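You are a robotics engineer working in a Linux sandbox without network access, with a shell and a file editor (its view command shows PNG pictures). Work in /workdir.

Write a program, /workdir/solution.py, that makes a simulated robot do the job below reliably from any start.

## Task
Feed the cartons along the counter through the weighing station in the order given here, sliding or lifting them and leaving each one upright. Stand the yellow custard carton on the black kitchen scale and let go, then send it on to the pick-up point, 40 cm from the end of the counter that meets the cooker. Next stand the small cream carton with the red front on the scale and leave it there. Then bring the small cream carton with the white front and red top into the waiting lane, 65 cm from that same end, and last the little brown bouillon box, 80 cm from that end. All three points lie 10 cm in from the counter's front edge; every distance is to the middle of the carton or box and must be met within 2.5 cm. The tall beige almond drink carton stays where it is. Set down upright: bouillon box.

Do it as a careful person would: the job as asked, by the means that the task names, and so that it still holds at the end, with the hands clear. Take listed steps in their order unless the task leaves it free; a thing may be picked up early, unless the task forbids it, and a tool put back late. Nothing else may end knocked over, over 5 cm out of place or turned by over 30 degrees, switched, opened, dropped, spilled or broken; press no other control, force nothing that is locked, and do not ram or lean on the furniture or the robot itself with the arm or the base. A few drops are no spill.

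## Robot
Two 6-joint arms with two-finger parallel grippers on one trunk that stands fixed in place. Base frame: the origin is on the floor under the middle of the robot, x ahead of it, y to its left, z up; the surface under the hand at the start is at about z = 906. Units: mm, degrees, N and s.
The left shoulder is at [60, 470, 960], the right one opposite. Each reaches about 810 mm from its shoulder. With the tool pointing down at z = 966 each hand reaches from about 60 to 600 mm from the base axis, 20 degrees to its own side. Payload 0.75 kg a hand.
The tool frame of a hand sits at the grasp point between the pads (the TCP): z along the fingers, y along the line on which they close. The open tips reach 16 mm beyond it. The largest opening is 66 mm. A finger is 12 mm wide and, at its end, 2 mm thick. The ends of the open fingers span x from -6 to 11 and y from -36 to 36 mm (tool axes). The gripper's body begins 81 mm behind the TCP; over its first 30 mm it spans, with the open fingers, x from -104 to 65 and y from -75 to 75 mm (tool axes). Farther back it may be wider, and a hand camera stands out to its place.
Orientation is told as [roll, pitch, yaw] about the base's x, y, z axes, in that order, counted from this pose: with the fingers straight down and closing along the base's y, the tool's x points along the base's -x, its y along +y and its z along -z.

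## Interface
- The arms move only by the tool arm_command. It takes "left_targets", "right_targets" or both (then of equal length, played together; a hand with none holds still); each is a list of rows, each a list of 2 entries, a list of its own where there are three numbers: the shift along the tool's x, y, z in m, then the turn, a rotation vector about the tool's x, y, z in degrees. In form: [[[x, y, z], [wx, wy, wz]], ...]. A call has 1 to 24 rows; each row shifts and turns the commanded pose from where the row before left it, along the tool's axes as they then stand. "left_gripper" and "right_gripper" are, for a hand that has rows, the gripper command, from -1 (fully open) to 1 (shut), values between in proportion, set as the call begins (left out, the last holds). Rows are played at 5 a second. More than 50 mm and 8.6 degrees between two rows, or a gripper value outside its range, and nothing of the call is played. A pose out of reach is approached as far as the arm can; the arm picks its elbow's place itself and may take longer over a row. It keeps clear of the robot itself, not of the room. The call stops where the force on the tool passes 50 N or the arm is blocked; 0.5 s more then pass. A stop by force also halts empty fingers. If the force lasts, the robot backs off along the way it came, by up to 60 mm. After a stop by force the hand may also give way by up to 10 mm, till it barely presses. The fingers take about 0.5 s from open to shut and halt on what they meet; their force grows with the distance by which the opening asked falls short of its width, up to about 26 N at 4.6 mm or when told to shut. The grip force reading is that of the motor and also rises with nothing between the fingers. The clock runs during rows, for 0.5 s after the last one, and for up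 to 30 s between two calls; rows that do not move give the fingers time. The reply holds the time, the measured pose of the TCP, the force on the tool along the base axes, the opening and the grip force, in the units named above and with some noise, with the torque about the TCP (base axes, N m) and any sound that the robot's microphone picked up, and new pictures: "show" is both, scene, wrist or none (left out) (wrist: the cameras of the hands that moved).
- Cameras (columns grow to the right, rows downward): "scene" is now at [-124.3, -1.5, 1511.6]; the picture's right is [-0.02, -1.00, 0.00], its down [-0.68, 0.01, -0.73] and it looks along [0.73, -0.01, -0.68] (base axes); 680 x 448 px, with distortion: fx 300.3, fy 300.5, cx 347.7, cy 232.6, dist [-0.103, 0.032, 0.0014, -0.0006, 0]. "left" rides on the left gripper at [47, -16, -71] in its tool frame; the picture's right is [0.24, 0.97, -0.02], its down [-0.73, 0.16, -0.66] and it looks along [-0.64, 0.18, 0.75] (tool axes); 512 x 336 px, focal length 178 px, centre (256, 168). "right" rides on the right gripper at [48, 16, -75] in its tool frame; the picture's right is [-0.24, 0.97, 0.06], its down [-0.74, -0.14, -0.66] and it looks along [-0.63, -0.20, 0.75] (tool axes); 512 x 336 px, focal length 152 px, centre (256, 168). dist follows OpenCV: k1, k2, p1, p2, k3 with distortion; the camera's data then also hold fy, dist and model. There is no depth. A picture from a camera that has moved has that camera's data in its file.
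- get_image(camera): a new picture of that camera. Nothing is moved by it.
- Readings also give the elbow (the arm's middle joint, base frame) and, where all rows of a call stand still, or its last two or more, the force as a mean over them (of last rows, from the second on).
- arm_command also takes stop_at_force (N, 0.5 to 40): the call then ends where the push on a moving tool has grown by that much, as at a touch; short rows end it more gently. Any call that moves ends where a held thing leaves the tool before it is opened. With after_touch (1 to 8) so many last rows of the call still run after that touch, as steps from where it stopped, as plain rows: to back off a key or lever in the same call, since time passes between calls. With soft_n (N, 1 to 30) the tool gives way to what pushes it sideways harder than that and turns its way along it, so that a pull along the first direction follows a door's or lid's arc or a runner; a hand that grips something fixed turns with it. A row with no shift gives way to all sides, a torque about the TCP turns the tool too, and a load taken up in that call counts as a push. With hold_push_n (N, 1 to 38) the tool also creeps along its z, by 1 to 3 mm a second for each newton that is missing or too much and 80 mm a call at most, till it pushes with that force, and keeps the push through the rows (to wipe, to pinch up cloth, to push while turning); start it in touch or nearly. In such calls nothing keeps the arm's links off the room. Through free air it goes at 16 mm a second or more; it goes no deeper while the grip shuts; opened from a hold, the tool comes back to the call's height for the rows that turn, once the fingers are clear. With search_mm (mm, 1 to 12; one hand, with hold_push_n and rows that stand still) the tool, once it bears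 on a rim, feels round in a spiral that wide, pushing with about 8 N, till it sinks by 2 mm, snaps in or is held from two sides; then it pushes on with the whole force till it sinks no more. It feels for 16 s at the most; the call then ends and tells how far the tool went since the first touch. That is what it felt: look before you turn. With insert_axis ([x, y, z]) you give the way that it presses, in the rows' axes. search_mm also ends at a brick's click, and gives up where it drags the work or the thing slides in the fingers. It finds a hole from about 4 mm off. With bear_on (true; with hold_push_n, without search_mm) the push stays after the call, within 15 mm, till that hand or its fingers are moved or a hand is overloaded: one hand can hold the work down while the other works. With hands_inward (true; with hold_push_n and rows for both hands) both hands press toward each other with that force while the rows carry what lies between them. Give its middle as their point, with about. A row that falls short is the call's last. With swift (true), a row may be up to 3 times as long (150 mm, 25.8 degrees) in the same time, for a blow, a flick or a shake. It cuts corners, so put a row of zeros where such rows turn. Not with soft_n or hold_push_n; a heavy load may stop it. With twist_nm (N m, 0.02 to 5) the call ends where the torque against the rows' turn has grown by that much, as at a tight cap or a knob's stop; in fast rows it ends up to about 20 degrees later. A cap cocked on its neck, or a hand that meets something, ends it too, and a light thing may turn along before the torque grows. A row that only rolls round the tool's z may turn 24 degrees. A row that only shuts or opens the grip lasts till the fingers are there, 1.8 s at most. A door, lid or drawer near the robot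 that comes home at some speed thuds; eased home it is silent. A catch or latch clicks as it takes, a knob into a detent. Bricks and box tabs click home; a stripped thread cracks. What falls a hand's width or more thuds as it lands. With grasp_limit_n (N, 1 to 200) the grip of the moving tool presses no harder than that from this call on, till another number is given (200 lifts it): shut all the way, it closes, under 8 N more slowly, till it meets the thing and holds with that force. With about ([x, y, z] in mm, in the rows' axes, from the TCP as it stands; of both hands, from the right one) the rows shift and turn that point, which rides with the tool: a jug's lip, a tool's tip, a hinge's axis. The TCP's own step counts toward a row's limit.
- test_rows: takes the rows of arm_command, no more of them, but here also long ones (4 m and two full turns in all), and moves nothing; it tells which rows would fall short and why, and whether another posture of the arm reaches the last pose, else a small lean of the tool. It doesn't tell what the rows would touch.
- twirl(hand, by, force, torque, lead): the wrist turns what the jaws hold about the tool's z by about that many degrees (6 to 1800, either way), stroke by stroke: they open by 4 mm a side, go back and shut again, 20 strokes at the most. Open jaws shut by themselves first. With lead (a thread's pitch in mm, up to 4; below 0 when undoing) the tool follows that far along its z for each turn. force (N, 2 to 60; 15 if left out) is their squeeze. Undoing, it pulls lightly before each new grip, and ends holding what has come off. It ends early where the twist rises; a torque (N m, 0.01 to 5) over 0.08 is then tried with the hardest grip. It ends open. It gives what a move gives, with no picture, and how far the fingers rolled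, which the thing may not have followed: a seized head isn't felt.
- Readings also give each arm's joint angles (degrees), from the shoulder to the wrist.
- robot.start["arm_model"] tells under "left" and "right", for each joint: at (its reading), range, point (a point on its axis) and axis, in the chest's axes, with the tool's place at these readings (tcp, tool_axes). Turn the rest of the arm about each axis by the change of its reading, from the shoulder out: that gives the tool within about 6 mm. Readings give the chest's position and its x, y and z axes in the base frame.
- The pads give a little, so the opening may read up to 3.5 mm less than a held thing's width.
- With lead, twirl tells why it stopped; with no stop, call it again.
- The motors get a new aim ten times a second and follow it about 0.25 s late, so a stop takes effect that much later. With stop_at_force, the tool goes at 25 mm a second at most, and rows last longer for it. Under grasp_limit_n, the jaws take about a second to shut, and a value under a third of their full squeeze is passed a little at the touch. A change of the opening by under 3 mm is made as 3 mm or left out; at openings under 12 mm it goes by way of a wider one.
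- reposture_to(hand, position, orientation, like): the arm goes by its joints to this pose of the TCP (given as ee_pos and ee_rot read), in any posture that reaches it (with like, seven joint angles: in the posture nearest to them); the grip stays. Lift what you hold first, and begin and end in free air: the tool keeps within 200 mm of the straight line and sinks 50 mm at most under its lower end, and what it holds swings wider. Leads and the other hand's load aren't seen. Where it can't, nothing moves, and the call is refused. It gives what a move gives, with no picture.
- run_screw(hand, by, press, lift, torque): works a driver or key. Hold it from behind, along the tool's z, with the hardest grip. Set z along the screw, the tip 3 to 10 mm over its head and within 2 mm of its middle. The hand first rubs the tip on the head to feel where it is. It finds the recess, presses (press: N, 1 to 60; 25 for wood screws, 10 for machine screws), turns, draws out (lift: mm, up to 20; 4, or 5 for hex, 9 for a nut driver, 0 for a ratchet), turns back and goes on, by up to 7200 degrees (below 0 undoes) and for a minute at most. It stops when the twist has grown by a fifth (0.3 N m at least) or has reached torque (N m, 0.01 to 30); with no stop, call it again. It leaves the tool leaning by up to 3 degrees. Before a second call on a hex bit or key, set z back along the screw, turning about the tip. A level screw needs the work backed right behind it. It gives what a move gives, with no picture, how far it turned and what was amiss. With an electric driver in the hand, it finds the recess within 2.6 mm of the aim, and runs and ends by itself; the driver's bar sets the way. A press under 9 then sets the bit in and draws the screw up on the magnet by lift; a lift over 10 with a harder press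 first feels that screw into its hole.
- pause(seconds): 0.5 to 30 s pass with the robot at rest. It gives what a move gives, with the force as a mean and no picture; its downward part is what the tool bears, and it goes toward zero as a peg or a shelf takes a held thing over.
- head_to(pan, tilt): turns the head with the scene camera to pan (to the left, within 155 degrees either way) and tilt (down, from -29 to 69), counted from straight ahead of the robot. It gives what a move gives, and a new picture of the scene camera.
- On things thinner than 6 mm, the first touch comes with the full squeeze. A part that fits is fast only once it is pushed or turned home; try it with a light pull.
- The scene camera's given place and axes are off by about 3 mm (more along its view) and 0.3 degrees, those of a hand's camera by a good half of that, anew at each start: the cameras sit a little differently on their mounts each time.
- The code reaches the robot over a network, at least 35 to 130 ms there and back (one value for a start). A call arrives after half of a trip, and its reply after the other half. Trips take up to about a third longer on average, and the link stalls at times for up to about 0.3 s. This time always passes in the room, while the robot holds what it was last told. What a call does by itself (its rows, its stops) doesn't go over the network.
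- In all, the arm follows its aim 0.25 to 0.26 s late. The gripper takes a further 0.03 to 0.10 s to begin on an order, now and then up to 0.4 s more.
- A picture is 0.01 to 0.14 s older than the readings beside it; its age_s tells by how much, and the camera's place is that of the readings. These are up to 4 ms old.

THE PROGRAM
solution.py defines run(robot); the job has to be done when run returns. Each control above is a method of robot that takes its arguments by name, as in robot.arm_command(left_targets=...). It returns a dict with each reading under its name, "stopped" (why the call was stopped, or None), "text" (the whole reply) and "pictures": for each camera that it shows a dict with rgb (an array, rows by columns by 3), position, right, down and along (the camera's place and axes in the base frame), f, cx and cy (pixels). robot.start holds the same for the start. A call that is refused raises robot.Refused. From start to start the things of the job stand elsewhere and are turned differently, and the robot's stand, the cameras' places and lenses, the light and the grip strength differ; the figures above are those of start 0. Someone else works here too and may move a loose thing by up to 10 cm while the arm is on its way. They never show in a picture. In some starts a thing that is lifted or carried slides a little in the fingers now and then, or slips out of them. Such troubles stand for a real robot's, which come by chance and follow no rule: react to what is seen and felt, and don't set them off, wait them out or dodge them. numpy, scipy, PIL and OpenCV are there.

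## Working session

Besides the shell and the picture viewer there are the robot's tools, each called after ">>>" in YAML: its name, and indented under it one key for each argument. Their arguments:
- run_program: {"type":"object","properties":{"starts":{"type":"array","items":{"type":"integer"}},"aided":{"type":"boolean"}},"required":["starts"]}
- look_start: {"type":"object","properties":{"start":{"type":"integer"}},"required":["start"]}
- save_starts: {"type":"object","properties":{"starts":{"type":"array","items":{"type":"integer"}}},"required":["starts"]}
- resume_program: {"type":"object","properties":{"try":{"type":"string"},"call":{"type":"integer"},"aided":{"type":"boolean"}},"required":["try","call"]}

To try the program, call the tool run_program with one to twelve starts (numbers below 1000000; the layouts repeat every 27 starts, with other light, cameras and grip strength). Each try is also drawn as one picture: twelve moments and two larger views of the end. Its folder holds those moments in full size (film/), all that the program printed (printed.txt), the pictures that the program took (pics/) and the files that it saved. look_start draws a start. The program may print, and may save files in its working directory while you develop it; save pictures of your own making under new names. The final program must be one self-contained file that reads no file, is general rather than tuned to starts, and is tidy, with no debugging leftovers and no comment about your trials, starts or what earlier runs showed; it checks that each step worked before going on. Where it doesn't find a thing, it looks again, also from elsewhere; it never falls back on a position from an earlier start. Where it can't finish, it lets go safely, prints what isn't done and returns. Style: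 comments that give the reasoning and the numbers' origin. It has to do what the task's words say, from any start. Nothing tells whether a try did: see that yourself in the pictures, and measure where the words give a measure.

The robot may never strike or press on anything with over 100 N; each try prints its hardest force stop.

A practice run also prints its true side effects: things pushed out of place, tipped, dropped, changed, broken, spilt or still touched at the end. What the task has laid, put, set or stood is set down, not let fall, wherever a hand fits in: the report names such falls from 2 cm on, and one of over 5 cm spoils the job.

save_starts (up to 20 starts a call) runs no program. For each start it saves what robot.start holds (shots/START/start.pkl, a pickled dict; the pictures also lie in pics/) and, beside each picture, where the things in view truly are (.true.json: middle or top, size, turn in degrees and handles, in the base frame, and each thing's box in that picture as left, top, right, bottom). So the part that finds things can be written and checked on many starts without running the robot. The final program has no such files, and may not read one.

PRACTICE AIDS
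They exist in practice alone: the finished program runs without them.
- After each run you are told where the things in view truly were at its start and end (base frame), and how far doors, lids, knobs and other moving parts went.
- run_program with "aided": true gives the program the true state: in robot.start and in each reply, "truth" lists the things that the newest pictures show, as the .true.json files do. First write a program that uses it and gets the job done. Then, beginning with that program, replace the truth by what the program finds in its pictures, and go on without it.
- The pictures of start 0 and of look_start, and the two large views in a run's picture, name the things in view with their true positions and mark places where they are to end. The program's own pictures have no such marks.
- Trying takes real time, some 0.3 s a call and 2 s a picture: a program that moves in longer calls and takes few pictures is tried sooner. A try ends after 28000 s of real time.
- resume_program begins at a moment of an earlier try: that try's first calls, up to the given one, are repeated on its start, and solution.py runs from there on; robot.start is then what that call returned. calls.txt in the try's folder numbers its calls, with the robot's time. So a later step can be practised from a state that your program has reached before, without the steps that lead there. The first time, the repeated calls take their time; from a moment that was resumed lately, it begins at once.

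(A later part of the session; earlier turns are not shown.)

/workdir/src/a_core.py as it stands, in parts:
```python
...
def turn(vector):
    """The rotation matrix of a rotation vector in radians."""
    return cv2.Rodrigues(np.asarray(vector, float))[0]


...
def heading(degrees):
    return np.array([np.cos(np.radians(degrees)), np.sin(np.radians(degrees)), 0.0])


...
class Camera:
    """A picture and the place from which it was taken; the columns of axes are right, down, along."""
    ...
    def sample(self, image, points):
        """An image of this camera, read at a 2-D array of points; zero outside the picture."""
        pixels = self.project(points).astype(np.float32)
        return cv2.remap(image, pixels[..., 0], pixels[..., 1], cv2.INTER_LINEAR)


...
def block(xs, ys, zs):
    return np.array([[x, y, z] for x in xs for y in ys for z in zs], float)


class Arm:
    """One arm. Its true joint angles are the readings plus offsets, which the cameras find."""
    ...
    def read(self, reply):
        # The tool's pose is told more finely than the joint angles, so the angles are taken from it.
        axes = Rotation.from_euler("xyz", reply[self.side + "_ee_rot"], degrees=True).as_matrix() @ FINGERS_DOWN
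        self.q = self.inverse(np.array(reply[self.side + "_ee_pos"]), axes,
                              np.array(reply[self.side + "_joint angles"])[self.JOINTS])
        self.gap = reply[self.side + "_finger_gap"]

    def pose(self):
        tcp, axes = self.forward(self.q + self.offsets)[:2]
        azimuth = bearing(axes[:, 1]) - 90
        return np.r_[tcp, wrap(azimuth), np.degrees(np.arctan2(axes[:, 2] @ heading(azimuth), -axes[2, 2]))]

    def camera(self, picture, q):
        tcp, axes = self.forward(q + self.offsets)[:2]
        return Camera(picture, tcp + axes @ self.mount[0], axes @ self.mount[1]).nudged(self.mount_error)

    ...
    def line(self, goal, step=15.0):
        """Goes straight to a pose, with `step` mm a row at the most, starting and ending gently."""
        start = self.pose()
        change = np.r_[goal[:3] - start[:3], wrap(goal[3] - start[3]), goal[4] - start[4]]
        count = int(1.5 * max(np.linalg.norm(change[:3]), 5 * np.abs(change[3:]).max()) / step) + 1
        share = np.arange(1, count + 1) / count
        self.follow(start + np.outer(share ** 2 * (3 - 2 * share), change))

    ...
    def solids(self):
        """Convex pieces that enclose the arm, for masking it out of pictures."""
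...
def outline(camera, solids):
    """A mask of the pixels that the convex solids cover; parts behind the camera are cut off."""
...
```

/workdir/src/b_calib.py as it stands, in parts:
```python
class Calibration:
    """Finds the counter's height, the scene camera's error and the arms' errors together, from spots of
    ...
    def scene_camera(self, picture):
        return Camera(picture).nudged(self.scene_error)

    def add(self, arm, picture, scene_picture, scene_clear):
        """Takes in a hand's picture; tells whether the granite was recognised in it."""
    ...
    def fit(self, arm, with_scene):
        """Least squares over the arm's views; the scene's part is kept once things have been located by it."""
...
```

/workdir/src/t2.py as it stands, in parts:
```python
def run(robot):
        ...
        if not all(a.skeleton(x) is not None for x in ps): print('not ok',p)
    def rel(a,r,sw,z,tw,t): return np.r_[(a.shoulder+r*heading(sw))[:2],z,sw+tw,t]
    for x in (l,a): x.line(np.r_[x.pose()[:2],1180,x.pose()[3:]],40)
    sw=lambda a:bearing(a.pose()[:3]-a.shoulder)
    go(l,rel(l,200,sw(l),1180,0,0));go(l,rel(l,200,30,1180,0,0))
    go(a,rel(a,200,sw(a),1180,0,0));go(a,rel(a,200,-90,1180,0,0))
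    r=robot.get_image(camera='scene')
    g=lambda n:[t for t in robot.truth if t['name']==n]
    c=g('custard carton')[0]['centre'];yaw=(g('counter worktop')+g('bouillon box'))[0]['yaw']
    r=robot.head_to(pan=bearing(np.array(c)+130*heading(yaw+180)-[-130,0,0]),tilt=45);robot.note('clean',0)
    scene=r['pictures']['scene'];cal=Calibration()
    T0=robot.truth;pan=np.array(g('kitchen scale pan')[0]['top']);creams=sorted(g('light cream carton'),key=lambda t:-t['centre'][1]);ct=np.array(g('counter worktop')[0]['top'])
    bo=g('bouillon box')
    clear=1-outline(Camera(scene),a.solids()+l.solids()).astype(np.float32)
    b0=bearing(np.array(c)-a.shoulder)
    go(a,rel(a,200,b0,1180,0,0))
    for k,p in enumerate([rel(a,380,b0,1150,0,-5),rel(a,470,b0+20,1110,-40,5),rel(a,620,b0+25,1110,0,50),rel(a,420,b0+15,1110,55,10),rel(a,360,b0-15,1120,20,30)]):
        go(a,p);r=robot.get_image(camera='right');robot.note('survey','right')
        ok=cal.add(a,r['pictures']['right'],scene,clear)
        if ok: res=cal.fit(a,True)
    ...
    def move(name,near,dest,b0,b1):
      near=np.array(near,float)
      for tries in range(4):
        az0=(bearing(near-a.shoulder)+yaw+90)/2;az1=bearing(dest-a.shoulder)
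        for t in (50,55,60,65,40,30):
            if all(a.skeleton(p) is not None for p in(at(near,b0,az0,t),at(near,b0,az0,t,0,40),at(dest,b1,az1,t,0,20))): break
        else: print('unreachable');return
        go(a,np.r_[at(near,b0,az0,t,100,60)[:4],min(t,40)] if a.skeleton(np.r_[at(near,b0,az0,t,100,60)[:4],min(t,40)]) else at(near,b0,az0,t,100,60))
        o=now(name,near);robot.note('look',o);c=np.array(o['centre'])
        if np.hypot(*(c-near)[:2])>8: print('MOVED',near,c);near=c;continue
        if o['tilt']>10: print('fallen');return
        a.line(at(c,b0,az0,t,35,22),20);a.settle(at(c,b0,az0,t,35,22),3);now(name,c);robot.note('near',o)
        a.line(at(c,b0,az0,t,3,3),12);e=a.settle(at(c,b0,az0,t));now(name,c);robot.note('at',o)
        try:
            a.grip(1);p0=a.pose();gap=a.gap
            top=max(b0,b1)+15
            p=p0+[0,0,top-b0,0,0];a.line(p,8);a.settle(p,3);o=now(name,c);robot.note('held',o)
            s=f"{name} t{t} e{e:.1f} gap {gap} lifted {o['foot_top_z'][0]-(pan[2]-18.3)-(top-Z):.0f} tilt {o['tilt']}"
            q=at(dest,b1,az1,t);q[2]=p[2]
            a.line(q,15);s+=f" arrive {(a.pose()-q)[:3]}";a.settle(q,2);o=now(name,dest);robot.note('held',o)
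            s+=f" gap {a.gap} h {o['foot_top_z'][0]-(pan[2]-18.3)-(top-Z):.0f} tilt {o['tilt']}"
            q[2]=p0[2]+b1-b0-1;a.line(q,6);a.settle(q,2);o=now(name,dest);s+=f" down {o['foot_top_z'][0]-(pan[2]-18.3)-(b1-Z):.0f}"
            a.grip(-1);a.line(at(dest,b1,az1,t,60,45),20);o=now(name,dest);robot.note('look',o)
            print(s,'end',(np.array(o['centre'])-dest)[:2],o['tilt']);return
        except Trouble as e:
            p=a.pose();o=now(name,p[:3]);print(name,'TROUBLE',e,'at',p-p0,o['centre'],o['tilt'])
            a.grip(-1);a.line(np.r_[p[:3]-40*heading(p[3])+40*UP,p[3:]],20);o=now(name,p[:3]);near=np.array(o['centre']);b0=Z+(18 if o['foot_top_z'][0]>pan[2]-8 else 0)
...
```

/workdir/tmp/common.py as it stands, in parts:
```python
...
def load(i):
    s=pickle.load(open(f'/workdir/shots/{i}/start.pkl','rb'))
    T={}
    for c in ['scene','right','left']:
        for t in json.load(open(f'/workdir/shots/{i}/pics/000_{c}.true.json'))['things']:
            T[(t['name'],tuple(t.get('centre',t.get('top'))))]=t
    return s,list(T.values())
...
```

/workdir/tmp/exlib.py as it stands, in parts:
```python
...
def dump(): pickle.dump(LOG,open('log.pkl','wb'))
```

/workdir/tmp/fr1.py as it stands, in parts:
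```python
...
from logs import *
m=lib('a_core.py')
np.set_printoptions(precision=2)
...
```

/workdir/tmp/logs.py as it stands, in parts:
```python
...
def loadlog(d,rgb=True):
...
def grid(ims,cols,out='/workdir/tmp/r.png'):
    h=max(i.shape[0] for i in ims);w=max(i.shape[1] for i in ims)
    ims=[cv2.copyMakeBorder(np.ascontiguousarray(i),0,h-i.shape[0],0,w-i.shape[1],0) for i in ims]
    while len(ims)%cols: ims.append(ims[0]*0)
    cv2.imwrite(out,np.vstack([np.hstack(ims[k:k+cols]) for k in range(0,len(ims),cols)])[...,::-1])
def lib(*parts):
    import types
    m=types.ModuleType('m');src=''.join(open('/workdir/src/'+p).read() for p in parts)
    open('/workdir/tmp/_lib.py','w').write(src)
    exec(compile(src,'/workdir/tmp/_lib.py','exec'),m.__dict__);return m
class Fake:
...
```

View /workdir/tmp/r.png

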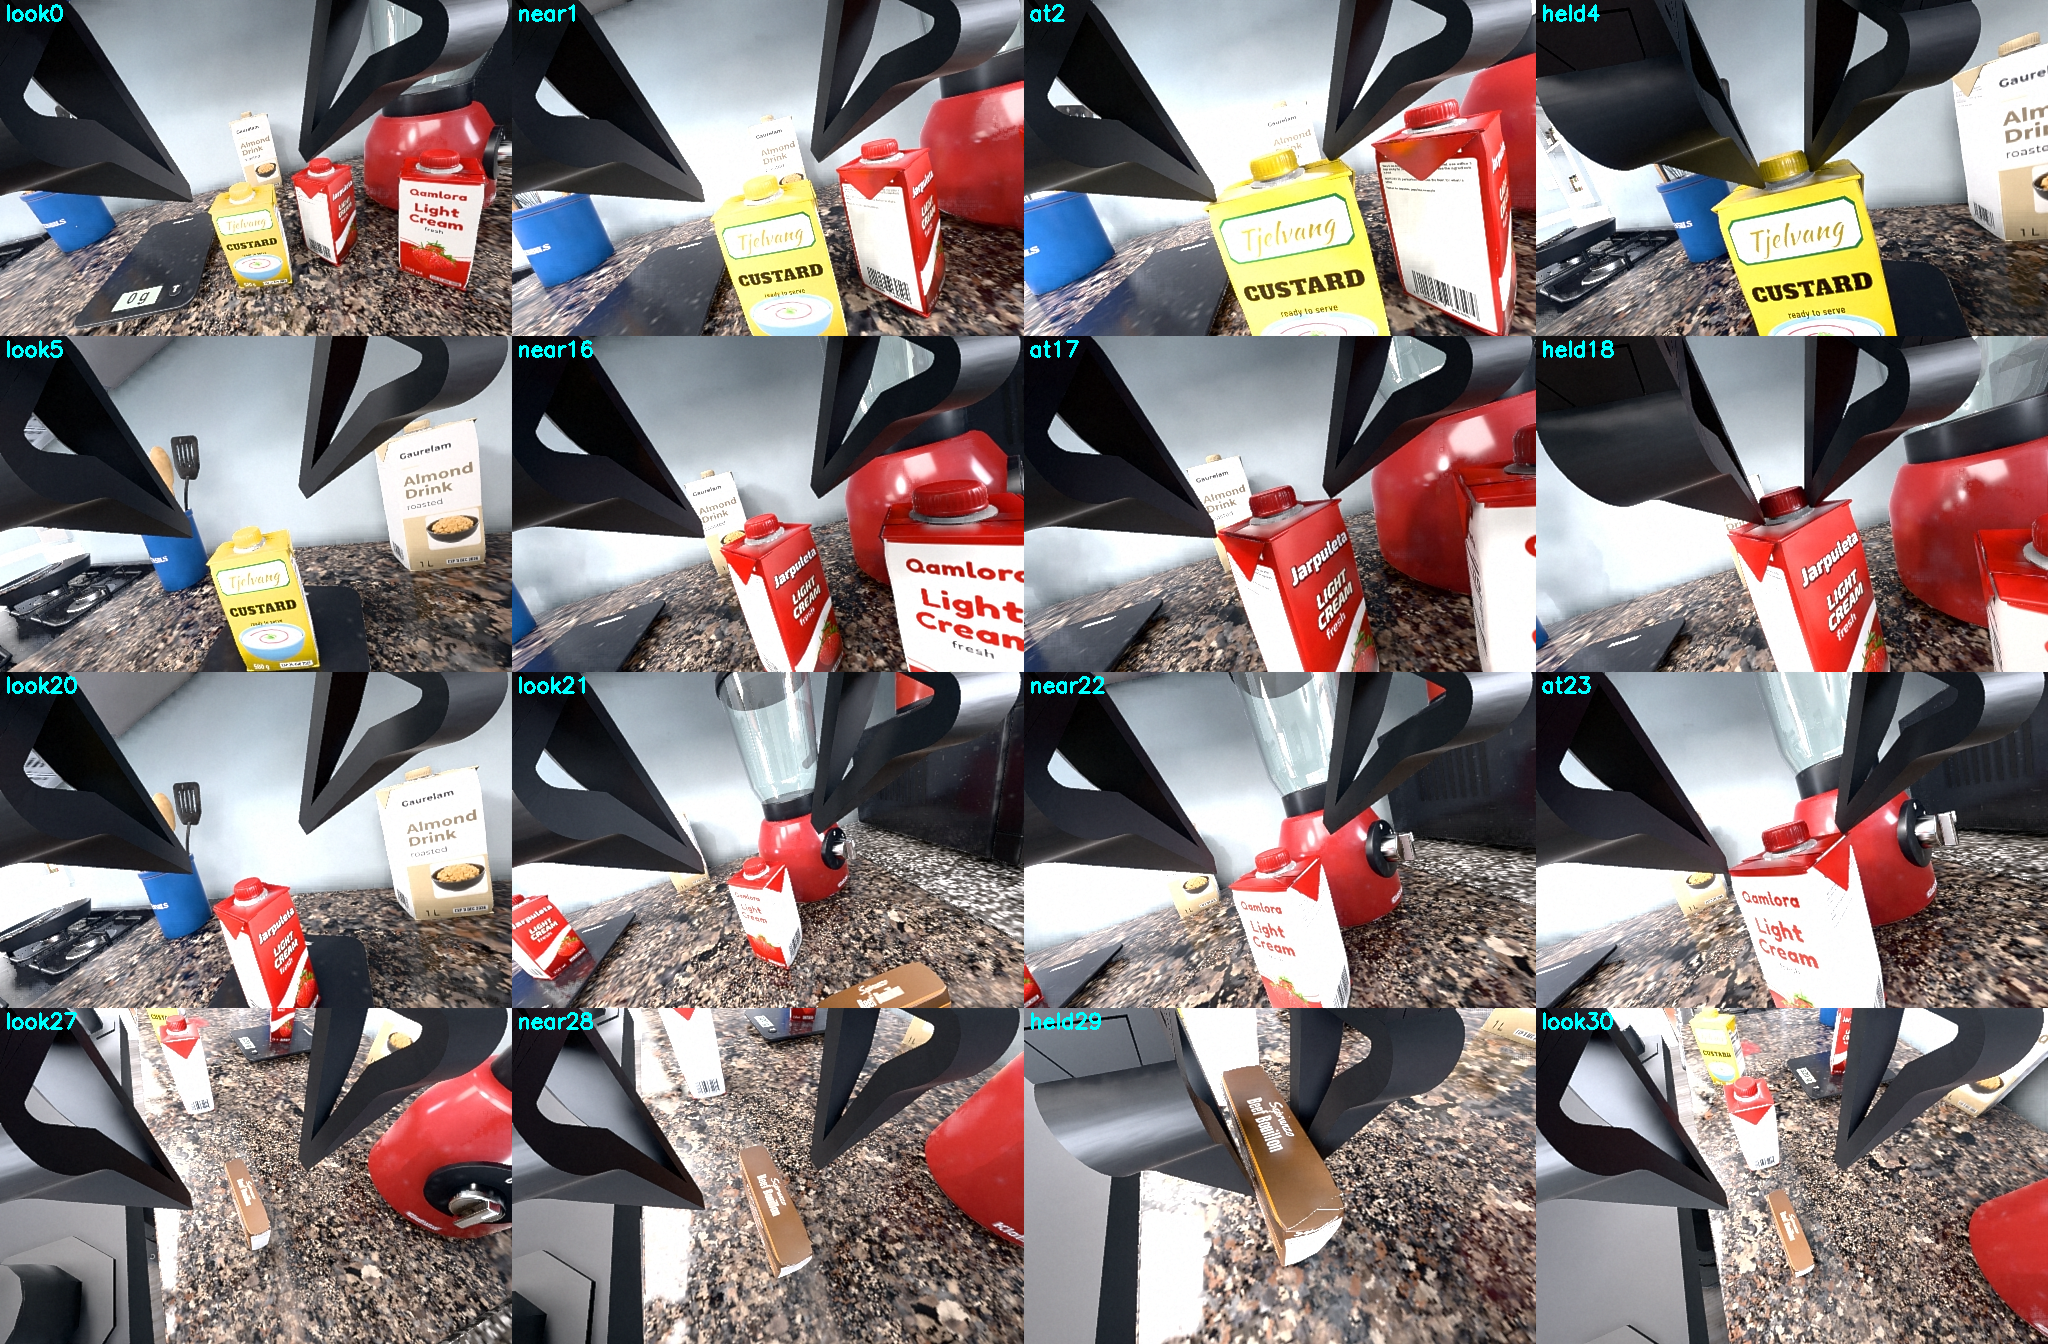

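```bash
cd /workdir; cat > tmp/prep.py <<'E'
"""turn a run's log into calibrated cameras + masks + truth (dataset)"""
import sys,time;sys.path.insert(0,'tmp')
from logs import *
m=lib('a_core.py','b_calib.py')
os.makedirs('data',exist_ok=True)
for d in sys.argv[1:]:
    L=loadlog(d);f=Fake(L);A={s:m.Arm(f,s) for s in('left','right')};cal=m.Calibration();V=[];tag='start'
    for k,(n,kw,r) in enumerate(L):
        if n!='note':
            if 'right_ee_pos' in r: [x.read(r) for x in A.values()]
            for c,p in r['pictures'].items(): V.append(dict(cam=c,p=p,q={s:(x.q.copy(),x.gap) for s,x in A.items()},truth=r.get('truth',[]),tag='',k=k))
            last=r;continue
        if not isinstance(kw,str) or kw=='send': continue
        V[-1]['tag']=kw;V[-1]['info']=r
        if kw=='clean':
            scene=last['pictures']['scene'];clear=1-m.outline(m.Camera(scene),A['right'].solids()+A['left'].solids()).astype(np.float32)
        if kw=='survey':
            if cal.add(A[r],last['pictures'][r],scene,clear): cal.fit(A[r],r=='right')
    for v in V:
        for s,x in A.items(): x.q,x.gap=v['q'][s]
        if v['cam']=='scene': c=cal.scene_camera(v['p']);mask=m.outline(c,A['right'].solids()+A['left'].solids())
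        else: a=A[v['cam']];c=a.camera(v['p'],a.q);mask=m.outline(c,a.solids()[-5:-1]);v['pose']=a.pose()
        v['pos'],v['axes'],v['mask']=c.position,c.axes,np.packbits(mask)
    for v in V: v['p']={k:x for k,x in v['p'].items() if k!='rgb'}
    pickle.dump(dict(level=cal.level,views=V),open('data/'+os.path.basename(d)+'.pkl','wb'));print(d,len(V),round(cal.level,1))
E
python3 tmp/prep.py runs/008_* runs/009_*
cat >> tmp/logs.py <<'E'
def views(m,f,pick=lambda v:True):
    D=pickle.load(open(f,'rb'))
    for v in D['views']:
        if not pick(v): continue
        p=dict(v['p']);p['rgb']=cv2.imread(p['file'])[...,::-1].copy()
        c=m.Camera(p,v['pos'],v['axes']);h,w=p['rgb'].shape[:2]
        v['level']=D['level'];v['run']=os.path.basename(f)[:-4]
        yield c,np.unpackbits(v['mask'])[:h*w].reshape(h,w),v
E
cat > tmp/faces.py <<'E'
import sys;sys.path.insert(0,'tmp')
from logs import *
m=lib('a_core.py')
best={}
for f in sorted(glob.glob('data/*.pkl')):
  for c,mask,v in views(m,f,lambda v:v['cam']=='right' and v['k']>0):
    T=v['truth'];cr=sorted([t for t in T if t['name']=='light cream carton'],key=lambda t:-t['centre'][0])
    ct=[t for t in T if t['name']=='counter worktop']
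    for t in T:
        n=t['name']
        if n=='light cream carton':
            if len(cr)<2: continue
            n='red' if t is cr[0] else 'white'
        if n not in('red','white','custard carton','bouillon box','almond drink carton'): continue
        sx,sy,sz=t['size'];C=np.array(t['centre']);C[2]=t['foot_top_z'][0]+.5;ex=m.heading(t['yaw']);ey=m.heading(t['yaw']+90);h=sz-(0 if 'bou' in n else 11)
        for k,(nn,e,w,dd) in enumerate([(-ey,ex,sx,sy),(ex,ey,sy,sx),(ey,-ex,sx,sy),(-ex,-ey,sy,sx)]):
            a,b=np.meshgrid(np.arange(-55,55,.5),np.arange(145,-10,-.5)*(1 if 'alm' not in n else 1.5))
            P=C+nn*dd/2+a[...,None]*e*(1 if 'alm' not in n else 1.5)+b[...,None]*m.UP
            core=(np.abs(a)<w/2)&(b>0)&(b<h)
            vis=c.sample(1-mask,P)[core].mean();d=c.position-(C+nn*dd/2+m.UP*h/2)
            others=[o for o in T if o is not t and ('carton' in o['name'] or 'bou' in o['name']) and np.linalg.norm(o['centre']-c.position)<np.linalg.norm(d)]
            if others:
                om=m.outline(c,[np.array(o['centre'])+m.block(*[(-s/2,s/2) for s in o['size']])@m.turn(m.UP*np.radians(o['yaw'])).T for o in others]);vis=c.sample(1-(mask|om),P)[core].mean()
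            sc=vis**8*(d@nn/np.linalg.norm(d))/np.linalg.norm(d)
            if sc>best.get((n,k),(0,))[0]:
                im=c.sample(c.picture['rgb'],P).copy()
                for z in range(0,141,20): cv2.line(im,(0,290-2*z),(8,290-2*z),(0,255,0))
                for x in range(-40,41,20): cv2.line(im,(110+2*x,309),(110+2*x,301),(0,255,0))
                cv2.putText(im,n[:4]+str(k),(5,12),0,.45,(0,255,0),1);best[(n,k)]=(sc,im)
                if 'alm' in n: sz_=t['size']
print(sz_)
grid([best[k][1] for k in sorted(best)],8)
E
python3 tmp/faces.py
```

```text
runs/008_start12 10 901.4
runs/008_start2 10 913.4
runs/008_start8 10 913.5
runs/009_start0 48 904.6
runs/009_start1 48 899.4
runs/009_start5 49 915.2
runs/009_start6 60 909.2
[90.0, 61.0, 203.0]
```

View /workdir/tmp/r.png

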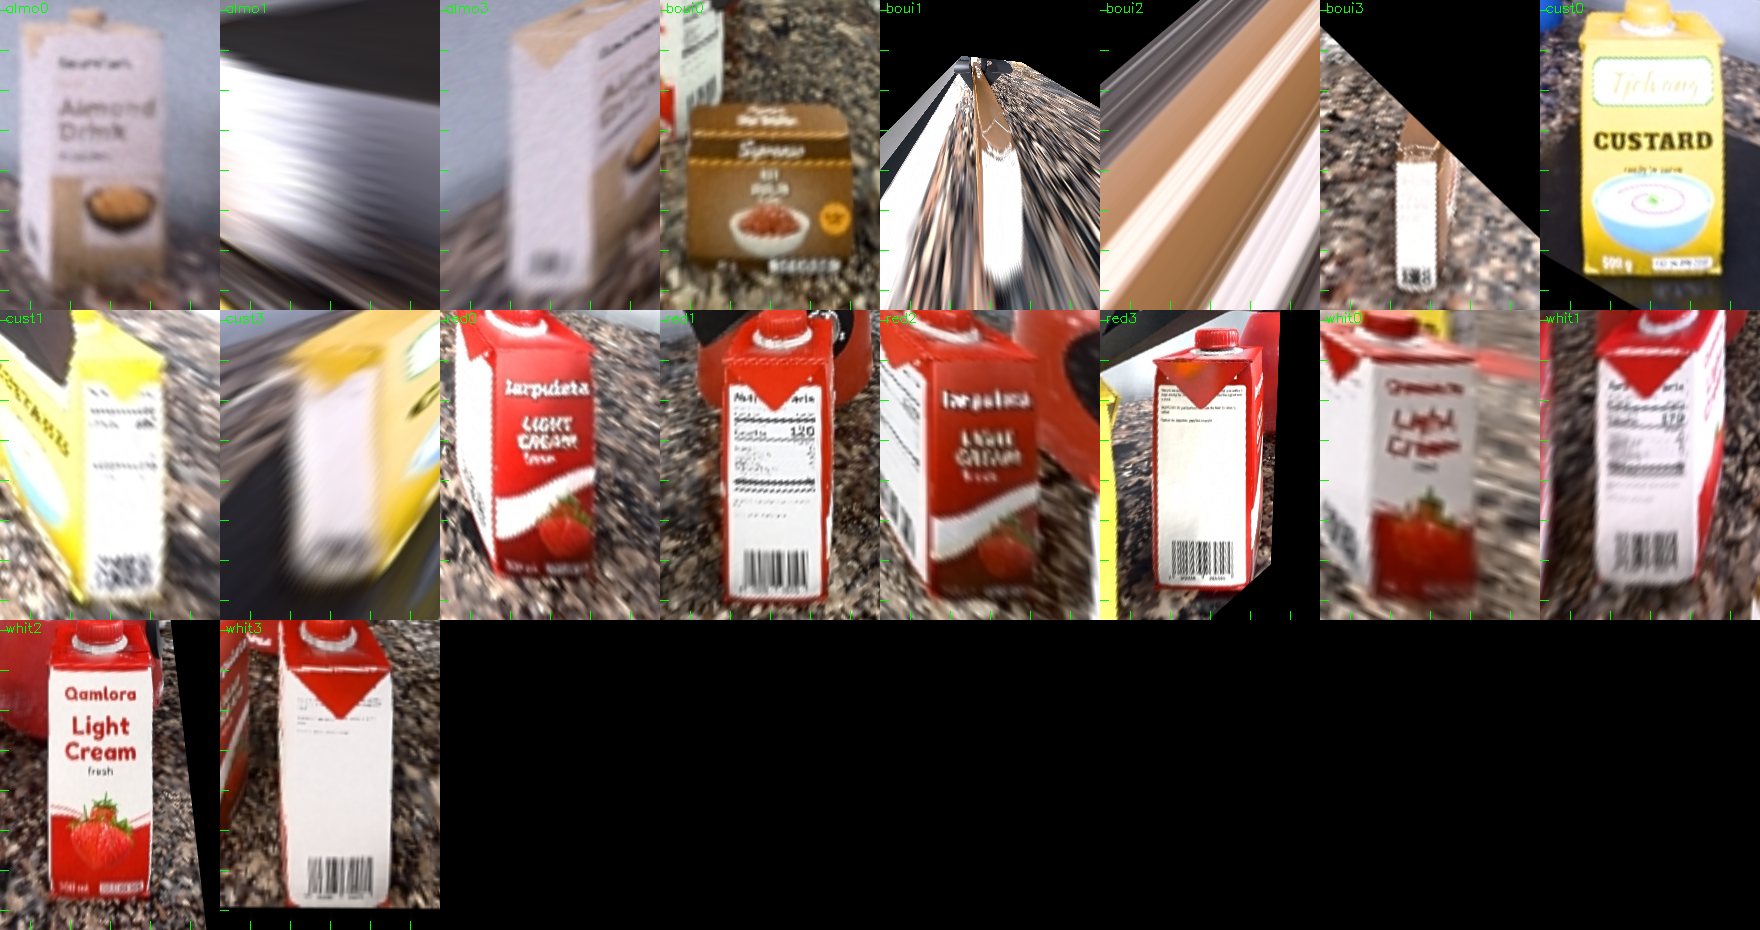

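```bash
cd /workdir && ls . src tmp data runs && cat build.sh && cat src/a_core.py
```

```text
.:
__pycache__
build.sh
data
pics
runs
shots
solution.py
src
start0
tmp

data:
008_start12.pkl
008_start2.pkl
008_start8.pkl
009_start0.pkl
009_start1.pkl
009_start5.pkl
009_start6.pkl

runs:
004_start2
005_start0
006_start0
007_start8
008_start12
008_start2
008_start8
009_start0
009_start1
009_start5
009_start6

src:
a_core.py
b_calib.py
t1.py
t2.py
z_dev.py

tmp:
_lib.py
cal1.py
common.py
exlib.py
faces.py
fit0.py
forces.py
fr0.py
fr1.py
logs.py
m1.png
m2.png
mont.py
prep.py
r.png
rect.py
reg0.py
tab.py
tab2.py
#!/bin/bash
# usage: build.sh part... ; joins the parts into solution.py
cd /workdir/src; cat "$@" > ../solution.py; python3 -m py_compile ../solution.py
import cv2
import numpy as np
from scipy.optimize import least_squares
from scipy.spatial.transform import Rotation

UP = np.array([0.0, 0.0, 1.0])
FINGERS_DOWN = np.diag([-1.0, 1.0, -1.0])   # the tool's axes at roll = pitch = yaw = 0


class Trouble(Exception):
    """A step did not work; the text says why."""


def turn(vector):
    """The rotation matrix of a rotation vector in radians."""
    return cv2.Rodrigues(np.asarray(vector, float))[0]


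def turn_between(a, b):
    """The rotation vector, in base axes, that takes the axes a to the axes b."""
    return Rotation.from_matrix(b @ a.T).as_rotvec()


def heading(degrees):
    return np.array([np.cos(np.radians(degrees)), np.sin(np.radians(degrees)), 0.0])


def bearing(vector):
    return np.degrees(np.arctan2(vector[1], vector[0]))


def wrap(degrees):
    return (degrees + 180) % 360 - 180


def tool_axes(pose):
    """A pose is [x, y, z, azimuth, tilt]: the fingers close level, and point along the azimuth,
    raised by the tilt from straight down. The hand's camera is then on the near, lower side."""
    return turn(UP * np.radians(pose[3])) @ turn([0, -np.radians(pose[4]), 0]) @ FINGERS_DOWN


# ---------------------------------------------------------------- cameras

class Camera:
    """A picture and the place from which it was taken; the columns of axes are right, down, along."""

    def __init__(self, picture, position=None, axes=None):
        self.picture = picture
        self.position = np.array(picture["position"], float) if position is None else position
        if axes is None:
            axes = Rotation.from_matrix(np.array([picture[k] for k in ("right", "down", "along")]).T).as_matrix()
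        self.axes = axes
        self.focal = np.array([picture["f"], picture.get("fy", picture["f"])])
        self.middle = np.array([picture["cx"], picture["cy"]])
        self.lens = np.array(picture.get("dist", np.zeros(5)), float)
        self.size = picture["rgb"].shape[1::-1]

    def nudged(self, error):
        """The same camera, shifted (mm) and turned (degrees) along its own axes."""
        return Camera(self.picture, self.position + self.axes @ error[:3], self.axes @ turn(np.radians(error[3:])))

    def project(self, points):
        """Pixels of points; those behind the camera land far outside the picture."""
        local = (points - self.position) @ self.axes
        flat = np.clip(local[..., :2] / np.maximum(local[..., 2:], 1e-3), -50, 50)
        if self.lens.any():
            k1, k2, p1, p2, k3 = self.lens
            x, y = flat[..., 0], flat[..., 1]
            r2 = np.minimum(x * x + y * y, 3.0)   # the lens polynomial only holds inside the picture
            gain = 1 + r2 * (k1 + r2 * (k2 + r2 * k3))
            flat = np.stack([x * gain + 2 * p1 * x * y + p2 * (r2 + 2 * x * x),
                             y * gain + 2 * p2 * x * y + p1 * (r2 + 2 * y * y)], -1)
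        return np.where(local[..., 2:] > 1, flat * self.focal + self.middle, -1e4)

    def onto_level(self, pixels, z):
        """Where the pixels' rays meet the level plane at height z."""
        flat = (np.asarray(pixels, float) - self.middle) / self.focal
        if self.lens.any():
            flat = cv2.undistortPointsIter(flat.reshape(-1, 1, 2), np.eye(3), self.lens, None, None,
                                           (cv2.TERM_CRITERIA_COUNT, 12, 0)).reshape(flat.shape)
        rays = np.concatenate([flat, np.ones_like(flat[..., :1])], -1) @ self.axes.T
        return self.position + rays * (z - self.position[2]) / rays[..., 2:]

    def sample(self, image, points):
        """An image of this camera, read at a 2-D array of points; zero outside the picture."""
        pixels = self.project(points).astype(np.float32)
        return cv2.remap(image, pixels[..., 0], pixels[..., 1], cv2.INTER_LINEAR)


# ---------------------------------------------------------------- arms

def block(xs, ys, zs):
    return np.array([[x, y, z] for x in xs for y in ys for z in zs], float)


class Arm:
    """One arm. Its true joint angles are the readings plus offsets, which the cameras find."""

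    JOINTS = [0, 1, 3, 4, 5, 6]   # the model's third entry is a joint that this arm doesn't have
    # How far friction keeps each joint behind its aim (degrees); a little less than the usual,
    # so that a correction falls short rather than overshoots.
    FRICTION = np.array([0.1, 0.55, 0.42, 0.15, 0.3, 0.2])

    def __init__(self, robot, side):
        self.robot, self.side = robot, side
        model = robot.start["arm_model"][side]
        chest = np.array(robot.start["chest position"])
        self.at = np.array(model["at"])[self.JOINTS]
        self.points = np.array(model["point"])[self.JOINTS] + chest
        self.hinges = np.array(model["axis"])[self.JOINTS]
        self.hinges /= np.linalg.norm(self.hinges, axis=1, keepdims=True)
        self.tcp = np.array(model["tcp"]) + chest
        self.axes = Rotation.from_matrix(np.array(model["tool_axes"]).T).as_matrix()
        self.shoulder = self.points[1]
        self.upper, self.fore, self.hand = (np.linalg.norm(a - b) for a, b in (
            (self.points[1], self.points[2]), (self.points[2], self.points[4]), (self.points[4], self.tcp)))
        self.offsets = np.zeros(6)
        self.mount_error = np.zeros(6)
        self.sag = np.zeros(6)       # aim less reading, without the friction's share
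        self.sense = np.zeros(6)     # which way each joint moved last
        self.read(robot.start)
        self.aim = self.q.copy()
        tcp, axes = self.forward(self.q)[:2]
        camera = Camera(robot.start["pictures"][side])
        self.mount = axes.T @ (camera.position - tcp), axes.T @ camera.axes

    def forward(self, q):
        """The TCP, the tool's axes, and each joint's place and axis at the joint angles q."""
        rotation, shift = np.eye(3), np.zeros(3)
        places, hinges = np.empty((6, 3)), np.empty((6, 3))
        for j, angle in enumerate(np.radians(q - self.at)):
            places[j], hinges[j] = rotation @ self.points[j] + shift, rotation @ self.hinges[j]
            rotation = rotation @ turn(self.hinges[j] * angle)
            shift = places[j] - rotation @ self.points[j]
        return rotation @ self.tcp + shift, rotation @ self.axes, places, hinges

    def inverse(self, tcp, axes, q):
        """The joint angles near q that give this pose (damped Newton steps)."""
        for _ in range(20):
            now, now_axes, places, hinges = self.forward(q)
            miss = np.r_[tcp - now, self.hand * turn_between(now_axes, axes)]
            if np.abs(miss).max() < 0.03:
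                break
            jacobian = np.hstack([np.cross(hinges, now - places), self.hand * hinges]).T
            q = q + np.degrees(np.linalg.solve(jacobian.T @ jacobian + 50 * np.eye(6), jacobian.T @ miss))
        return q

    def read(self, reply):
        # The tool's pose is told more finely than the joint angles, so the angles are taken from it.
        axes = Rotation.from_euler("xyz", reply[self.side + "_ee_rot"], degrees=True).as_matrix() @ FINGERS_DOWN
        self.q = self.inverse(np.array(reply[self.side + "_ee_pos"]), axes,
                              np.array(reply[self.side + "_joint angles"])[self.JOINTS])
        self.gap = reply[self.side + "_finger_gap"]

    def pose(self):
        tcp, axes = self.forward(self.q + self.offsets)[:2]
        azimuth = bearing(axes[:, 1]) - 90
        return np.r_[tcp, wrap(azimuth), np.degrees(np.arctan2(axes[:, 2] @ heading(azimuth), -axes[2, 2]))]

    def camera(self, picture, q):
        tcp, axes = self.forward(q + self.offsets)[:2]
        return Camera(picture, tcp + axes @ self.mount[0], axes @ self.mount[1]).nudged(self.mount_error)

    def skeleton(self, pose):
        """Elbow and wrist for a pose, elbow up; None if the arm can't hold that pose with ease."""
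        axes = tool_axes(pose)
        wrist = pose[:3] - self.hand * axes[:, 2]
        out = wrist - self.shoulder
        span, level = np.linalg.norm(out), np.hypot(*out[:2])
        if not 200 < span < self.upper + self.fore - 8 or level < 110:
            return None
        rise = np.arctan2(out[2], level) + np.arccos(
            (self.upper ** 2 + span ** 2 - self.fore ** 2) / (2 * self.upper * span))
        radial = heading(bearing(out))
        elbow = self.shoulder + self.upper * (np.cos(rise) * radial + np.sin(rise) * UP)
        fore = (wrist - elbow) / self.fore
        under = np.cross(np.cross(UP, radial), fore)
        # The wrist stays bent downward by 12 to 120 degrees: off its singularity and its limit of 126.
        if axes[:, 2] @ under < 0.2 or axes[:, 2] @ fore < -0.5 or abs(wrap(pose[3] - bearing(out))) > 150:
            return None
        return elbow, wrist

    def send(self, aims, **options):
        """Plays joint aims as rows, and learns from the readings how far the joints hang behind."""
        tcp, axes = self.forward(self.aim)[:2]
        rows = []
        for aim in aims:
            next_tcp, next_axes = self.forward(aim)[:2]
            rows.append([(axes.T @ (next_tcp - tcp) / 1000).tolist(),
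                         np.degrees(axes.T @ turn_between(axes, next_axes)).tolist()])
            tcp, axes = next_tcp, next_axes
        reply = self.robot.arm_command(**{self.side + "_targets": rows}, **options)
        self.read(reply)
        if reply["stopped"]:
            self.aim = self.q.copy()   # a stop sets the commanded pose to the measured one
            raise Trouble(reply["stopped"])
        self.aim = aims[-1]
        self.sag = np.clip(self.aim - self.q - self.FRICTION * self.sense, -6, 6)
        return reply

    def follow(self, poses):
        """Moves through the true poses, one a row, leading each joint by its sag and friction."""
        q = self.q + self.offsets
        while len(poses):
            aims = []
            for pose in poses[:22]:
                step = self.inverse(pose[:3], tool_axes(pose), q) - q
                q = q + step
                self.sense = np.clip(self.sense + step / 0.15, -1, 1)
                aims += self.steps(aims[-1] if aims else self.aim,
                                   q - self.offsets + self.sag + self.FRICTION * self.sense)
                poses = poses[1:]
                if len(aims) > 18:
                    break
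            self.send(aims + aims[-1:])

    def steps(self, a, b):
        """The aims that lead from a to b within the limits of a row, 50 mm and 8.6 degrees."""
        (tcp_a, axes_a), (tcp_b, axes_b) = self.forward(a)[:2], self.forward(b)[:2]
        count = 1 + int(max(np.linalg.norm(tcp_b - tcp_a) / 48,
                            np.degrees(np.linalg.norm(turn_between(axes_a, axes_b))) / 8.2))
        return list(np.linspace(a, b, count + 1)[1:])

    def line(self, goal, step=15.0):
        """Goes straight to a pose, with `step` mm a row at the most, starting and ending gently."""
        start = self.pose()
        change = np.r_[goal[:3] - start[:3], wrap(goal[3] - start[3]), goal[4] - start[4]]
        count = int(1.5 * max(np.linalg.norm(change[:3]), 5 * np.abs(change[3:]).max()) / step) + 1
        share = np.arange(1, count + 1) / count
        self.follow(start + np.outer(share ** 2 * (3 - 2 * share), change))

    def settle(self, goal, within=1.2):
        """Corrects what friction leaves; tells how far off the hand still is."""
        for _ in range(5):
            if np.linalg.norm(self.pose()[:3] - goal[:3]) <= within:
                break
            self.follow([goal])
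        return np.linalg.norm(self.pose()[:3] - goal[:3])

    def arc(self, start, goal):
        """Poses from start to goal that swing the wrist round the shoulder instead of across it."""
        ends = []
        for pose in (start, goal):
            out = pose[:3] - self.hand * tool_axes(pose)[:, 2] - self.shoulder
            ends.append(np.array([np.hypot(*out[:2]), bearing(out), pose[2], wrap(pose[3] - bearing(out)), pose[4]]))
        change = np.abs(ends[1] - ends[0])
        length = max(change[0], change[2]) + np.radians(change[1]) * (max(ends[0][0], ends[1][0]) + 100)
        count = int(max(length / 40, (change[1] + change[3]) / 7, change[4] / 6)) + 1
        poses = []
        for radius, swing, z, twist, tilt in np.linspace(*ends, count + 1)[1:]:
            tcp = (self.shoulder + radius * heading(swing)
                   + self.hand * np.sin(np.radians(tilt)) * heading(swing + twist))
            poses.append(np.array([tcp[0], tcp[1], z, swing + twist, tilt]))
        return poses

    def grip(self, value, force=200):
        self.send([self.aim] * 7, **{self.side + "_gripper": value}, grasp_limit_n=force)

    def solids(self):
        """Convex pieces that enclose the arm, for masking it out of pictures."""
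        tcp, axes, places, _ = self.forward(self.q + self.offsets)
        cube = block(*[(-1, 1)] * 3)
        links = [np.vstack([a + cube * radius, b + cube * radius]) for a, b, radius in (
            (places[0], places[1], 60), (places[1], places[2], 55), (places[2], places[4], 38),
            (places[4], places[5], 32))]
        return links + [tcp + piece @ axes.T for piece in self.gripper()]

    def gripper(self):
        """Fingers, rail and the two camera brackets as convex pieces in the tool's frame."""
        half = self.gap / 2
        fingers = [np.vstack([block((-7, 8), (s * half, s * (half + 3)), (17,)),
                              block((-27, 30), (s * half, s * (half + 26)), (-42, -81))]) for s in (-1, 1)]
        return fingers + [block((-32, 32), (-78, 78), (-75, -112)), block((-106, 0), (-25, 25), (-75, -135)),
                          self.mount[0] + block(*[(-12, 12)] * 3)]


def outline(camera, solids):
    """A mask of the pixels that the convex solids cover; parts behind the camera are cut off."""
    mask = np.zeros(camera.size[::-1], np.uint8)
    for solid in solids:
        pairs = solid[:, None, None] + (solid[None] - solid[:, None])[:, :, None] * np.linspace(0, 1, 8)[:, None]
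        points = pairs.reshape(-1, 3)
        points = points[(points - camera.position) @ camera.axes[:, 2] > 3]
        if len(points):
            cv2.fillConvexPoly(mask, cv2.convexHull(camera.project(points).round().astype(np.int32)), 1)
    return mask


# ---------------------------------------------------------------- the granite as a calibration target

GRAIN = 2.0    # mm a cell of the counter's top view, about one pixel of the scene camera
PATCH = 10     # half the side of a compared patch, in cells


def top_view(camera, image, corner, shape, z):
    """An image laid onto the level z, cell [i, j] at corner + GRAIN * (i, j)."""
    i, j = (np.mgrid[:2 * shape[0], :2 * shape[1]] - 0.5) * GRAIN / 2
    fine = camera.sample(image, np.stack([corner[0] + i, corner[1] + j, np.full(i.shape, z)], -1))
    return cv2.resize(fine, shape[::-1], interpolation=cv2.INTER_AREA)


def log_grey(camera):
    return np.log(cv2.cvtColor(camera.picture["rgb"], cv2.COLOR_RGB2GRAY).astype(np.float32) + 15)


def speckle(camera, corner, shape, z, blur):
    """The granite's pattern, free of the light on it."""
    view = top_view(camera, log_grey(camera), corner, shape, z)
    return cv2.GaussianBlur(view, (0, 0), blur) - cv2.GaussianBlur(view, (0, 0), 6)


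def match_granite(scene, scene_clear, hand, hand_clear, z, reach):
    """Pixels of a scene and a hand picture that show the same spots of the counter, or None.
    Patches are sought up to `reach` cells away, then nearer, each time from a better camera."""
    shape = (400, 400)
    corner = hand.position[:2] + 120 * heading(bearing(hand.axes[:, 2]))[:2] - GRAIN * shape[0] / 2
    wanted = speckle(scene, corner, shape, z, 0.5)
    usable = top_view(scene, scene_clear, corner, shape, z) > 0.99
    error = np.zeros(6)
    for seek in (reach, 8, 4):
        camera = hand.nudged(error)
        seen = speckle(camera, corner, shape, z, 1.2)
        clear = (top_view(camera, hand_clear, corner, shape, z) > 0.99) & usable
        clear = cv2.erode(clear.astype(np.uint8), np.ones((2 * PATCH + 1,) * 2))
        wide = PATCH + seek
        spots, pixels = [], []
        for i, j in wide + 8 * np.argwhere(clear[wide:-wide:8, wide:-wide:8]):
            spot = np.r_[corner + GRAIN * np.array([i, j]), z]
            if np.linalg.norm(spot - camera.position) > 450:   # farther off the hand's pixels are too coarse
                continue
            fit = cv2.matchTemplate(wanted[i - wide:i + wide + 1, j - wide:j + wide + 1],
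                                    seen[i - PATCH:i + PATCH + 1, j - PATCH:j + PATCH + 1], cv2.TM_CCOEFF_NORMED)
            _, best, _, (b, a) = cv2.minMaxLoc(fit)
            if best > 0.55 and 0 < a < 2 * seek and 0 < b < 2 * seek:
                peak = [k - seek + (low - high) / (2 * (low + high - 2 * best) - 1e-9) for k, low, high in (
                    (a, fit[a - 1, b], fit[a + 1, b]), (b, fit[a, b - 1], fit[a, b + 1]))]
                spots.append(spot + GRAIN * np.r_[peak, 0])
                pixels.append(camera.project(spot))
        if len(spots) < 15:
            return None
        spots, pixels = np.array(spots), np.array(pixels)
        for tolerance in (8, 3, 1):   # pixels; wrong matches lose their weight step by step
            error = least_squares(lambda e: np.r_[(hand.nudged(e).project(spots) - pixels).ravel(), e[:3] / 10],
                                  error, loss="cauchy", f_scale=tolerance).x
    good = np.flatnonzero(np.linalg.norm(hand.nudged(error).project(spots) - pixels, axis=1) < 1.0)
    if len(good) < max(40, 0.6 * len(spots)):
        return None
    good = good[np.linspace(0, len(good) - 1, 40).astype(int)]
    return scene.project(spots[good]), pixels[good]
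```

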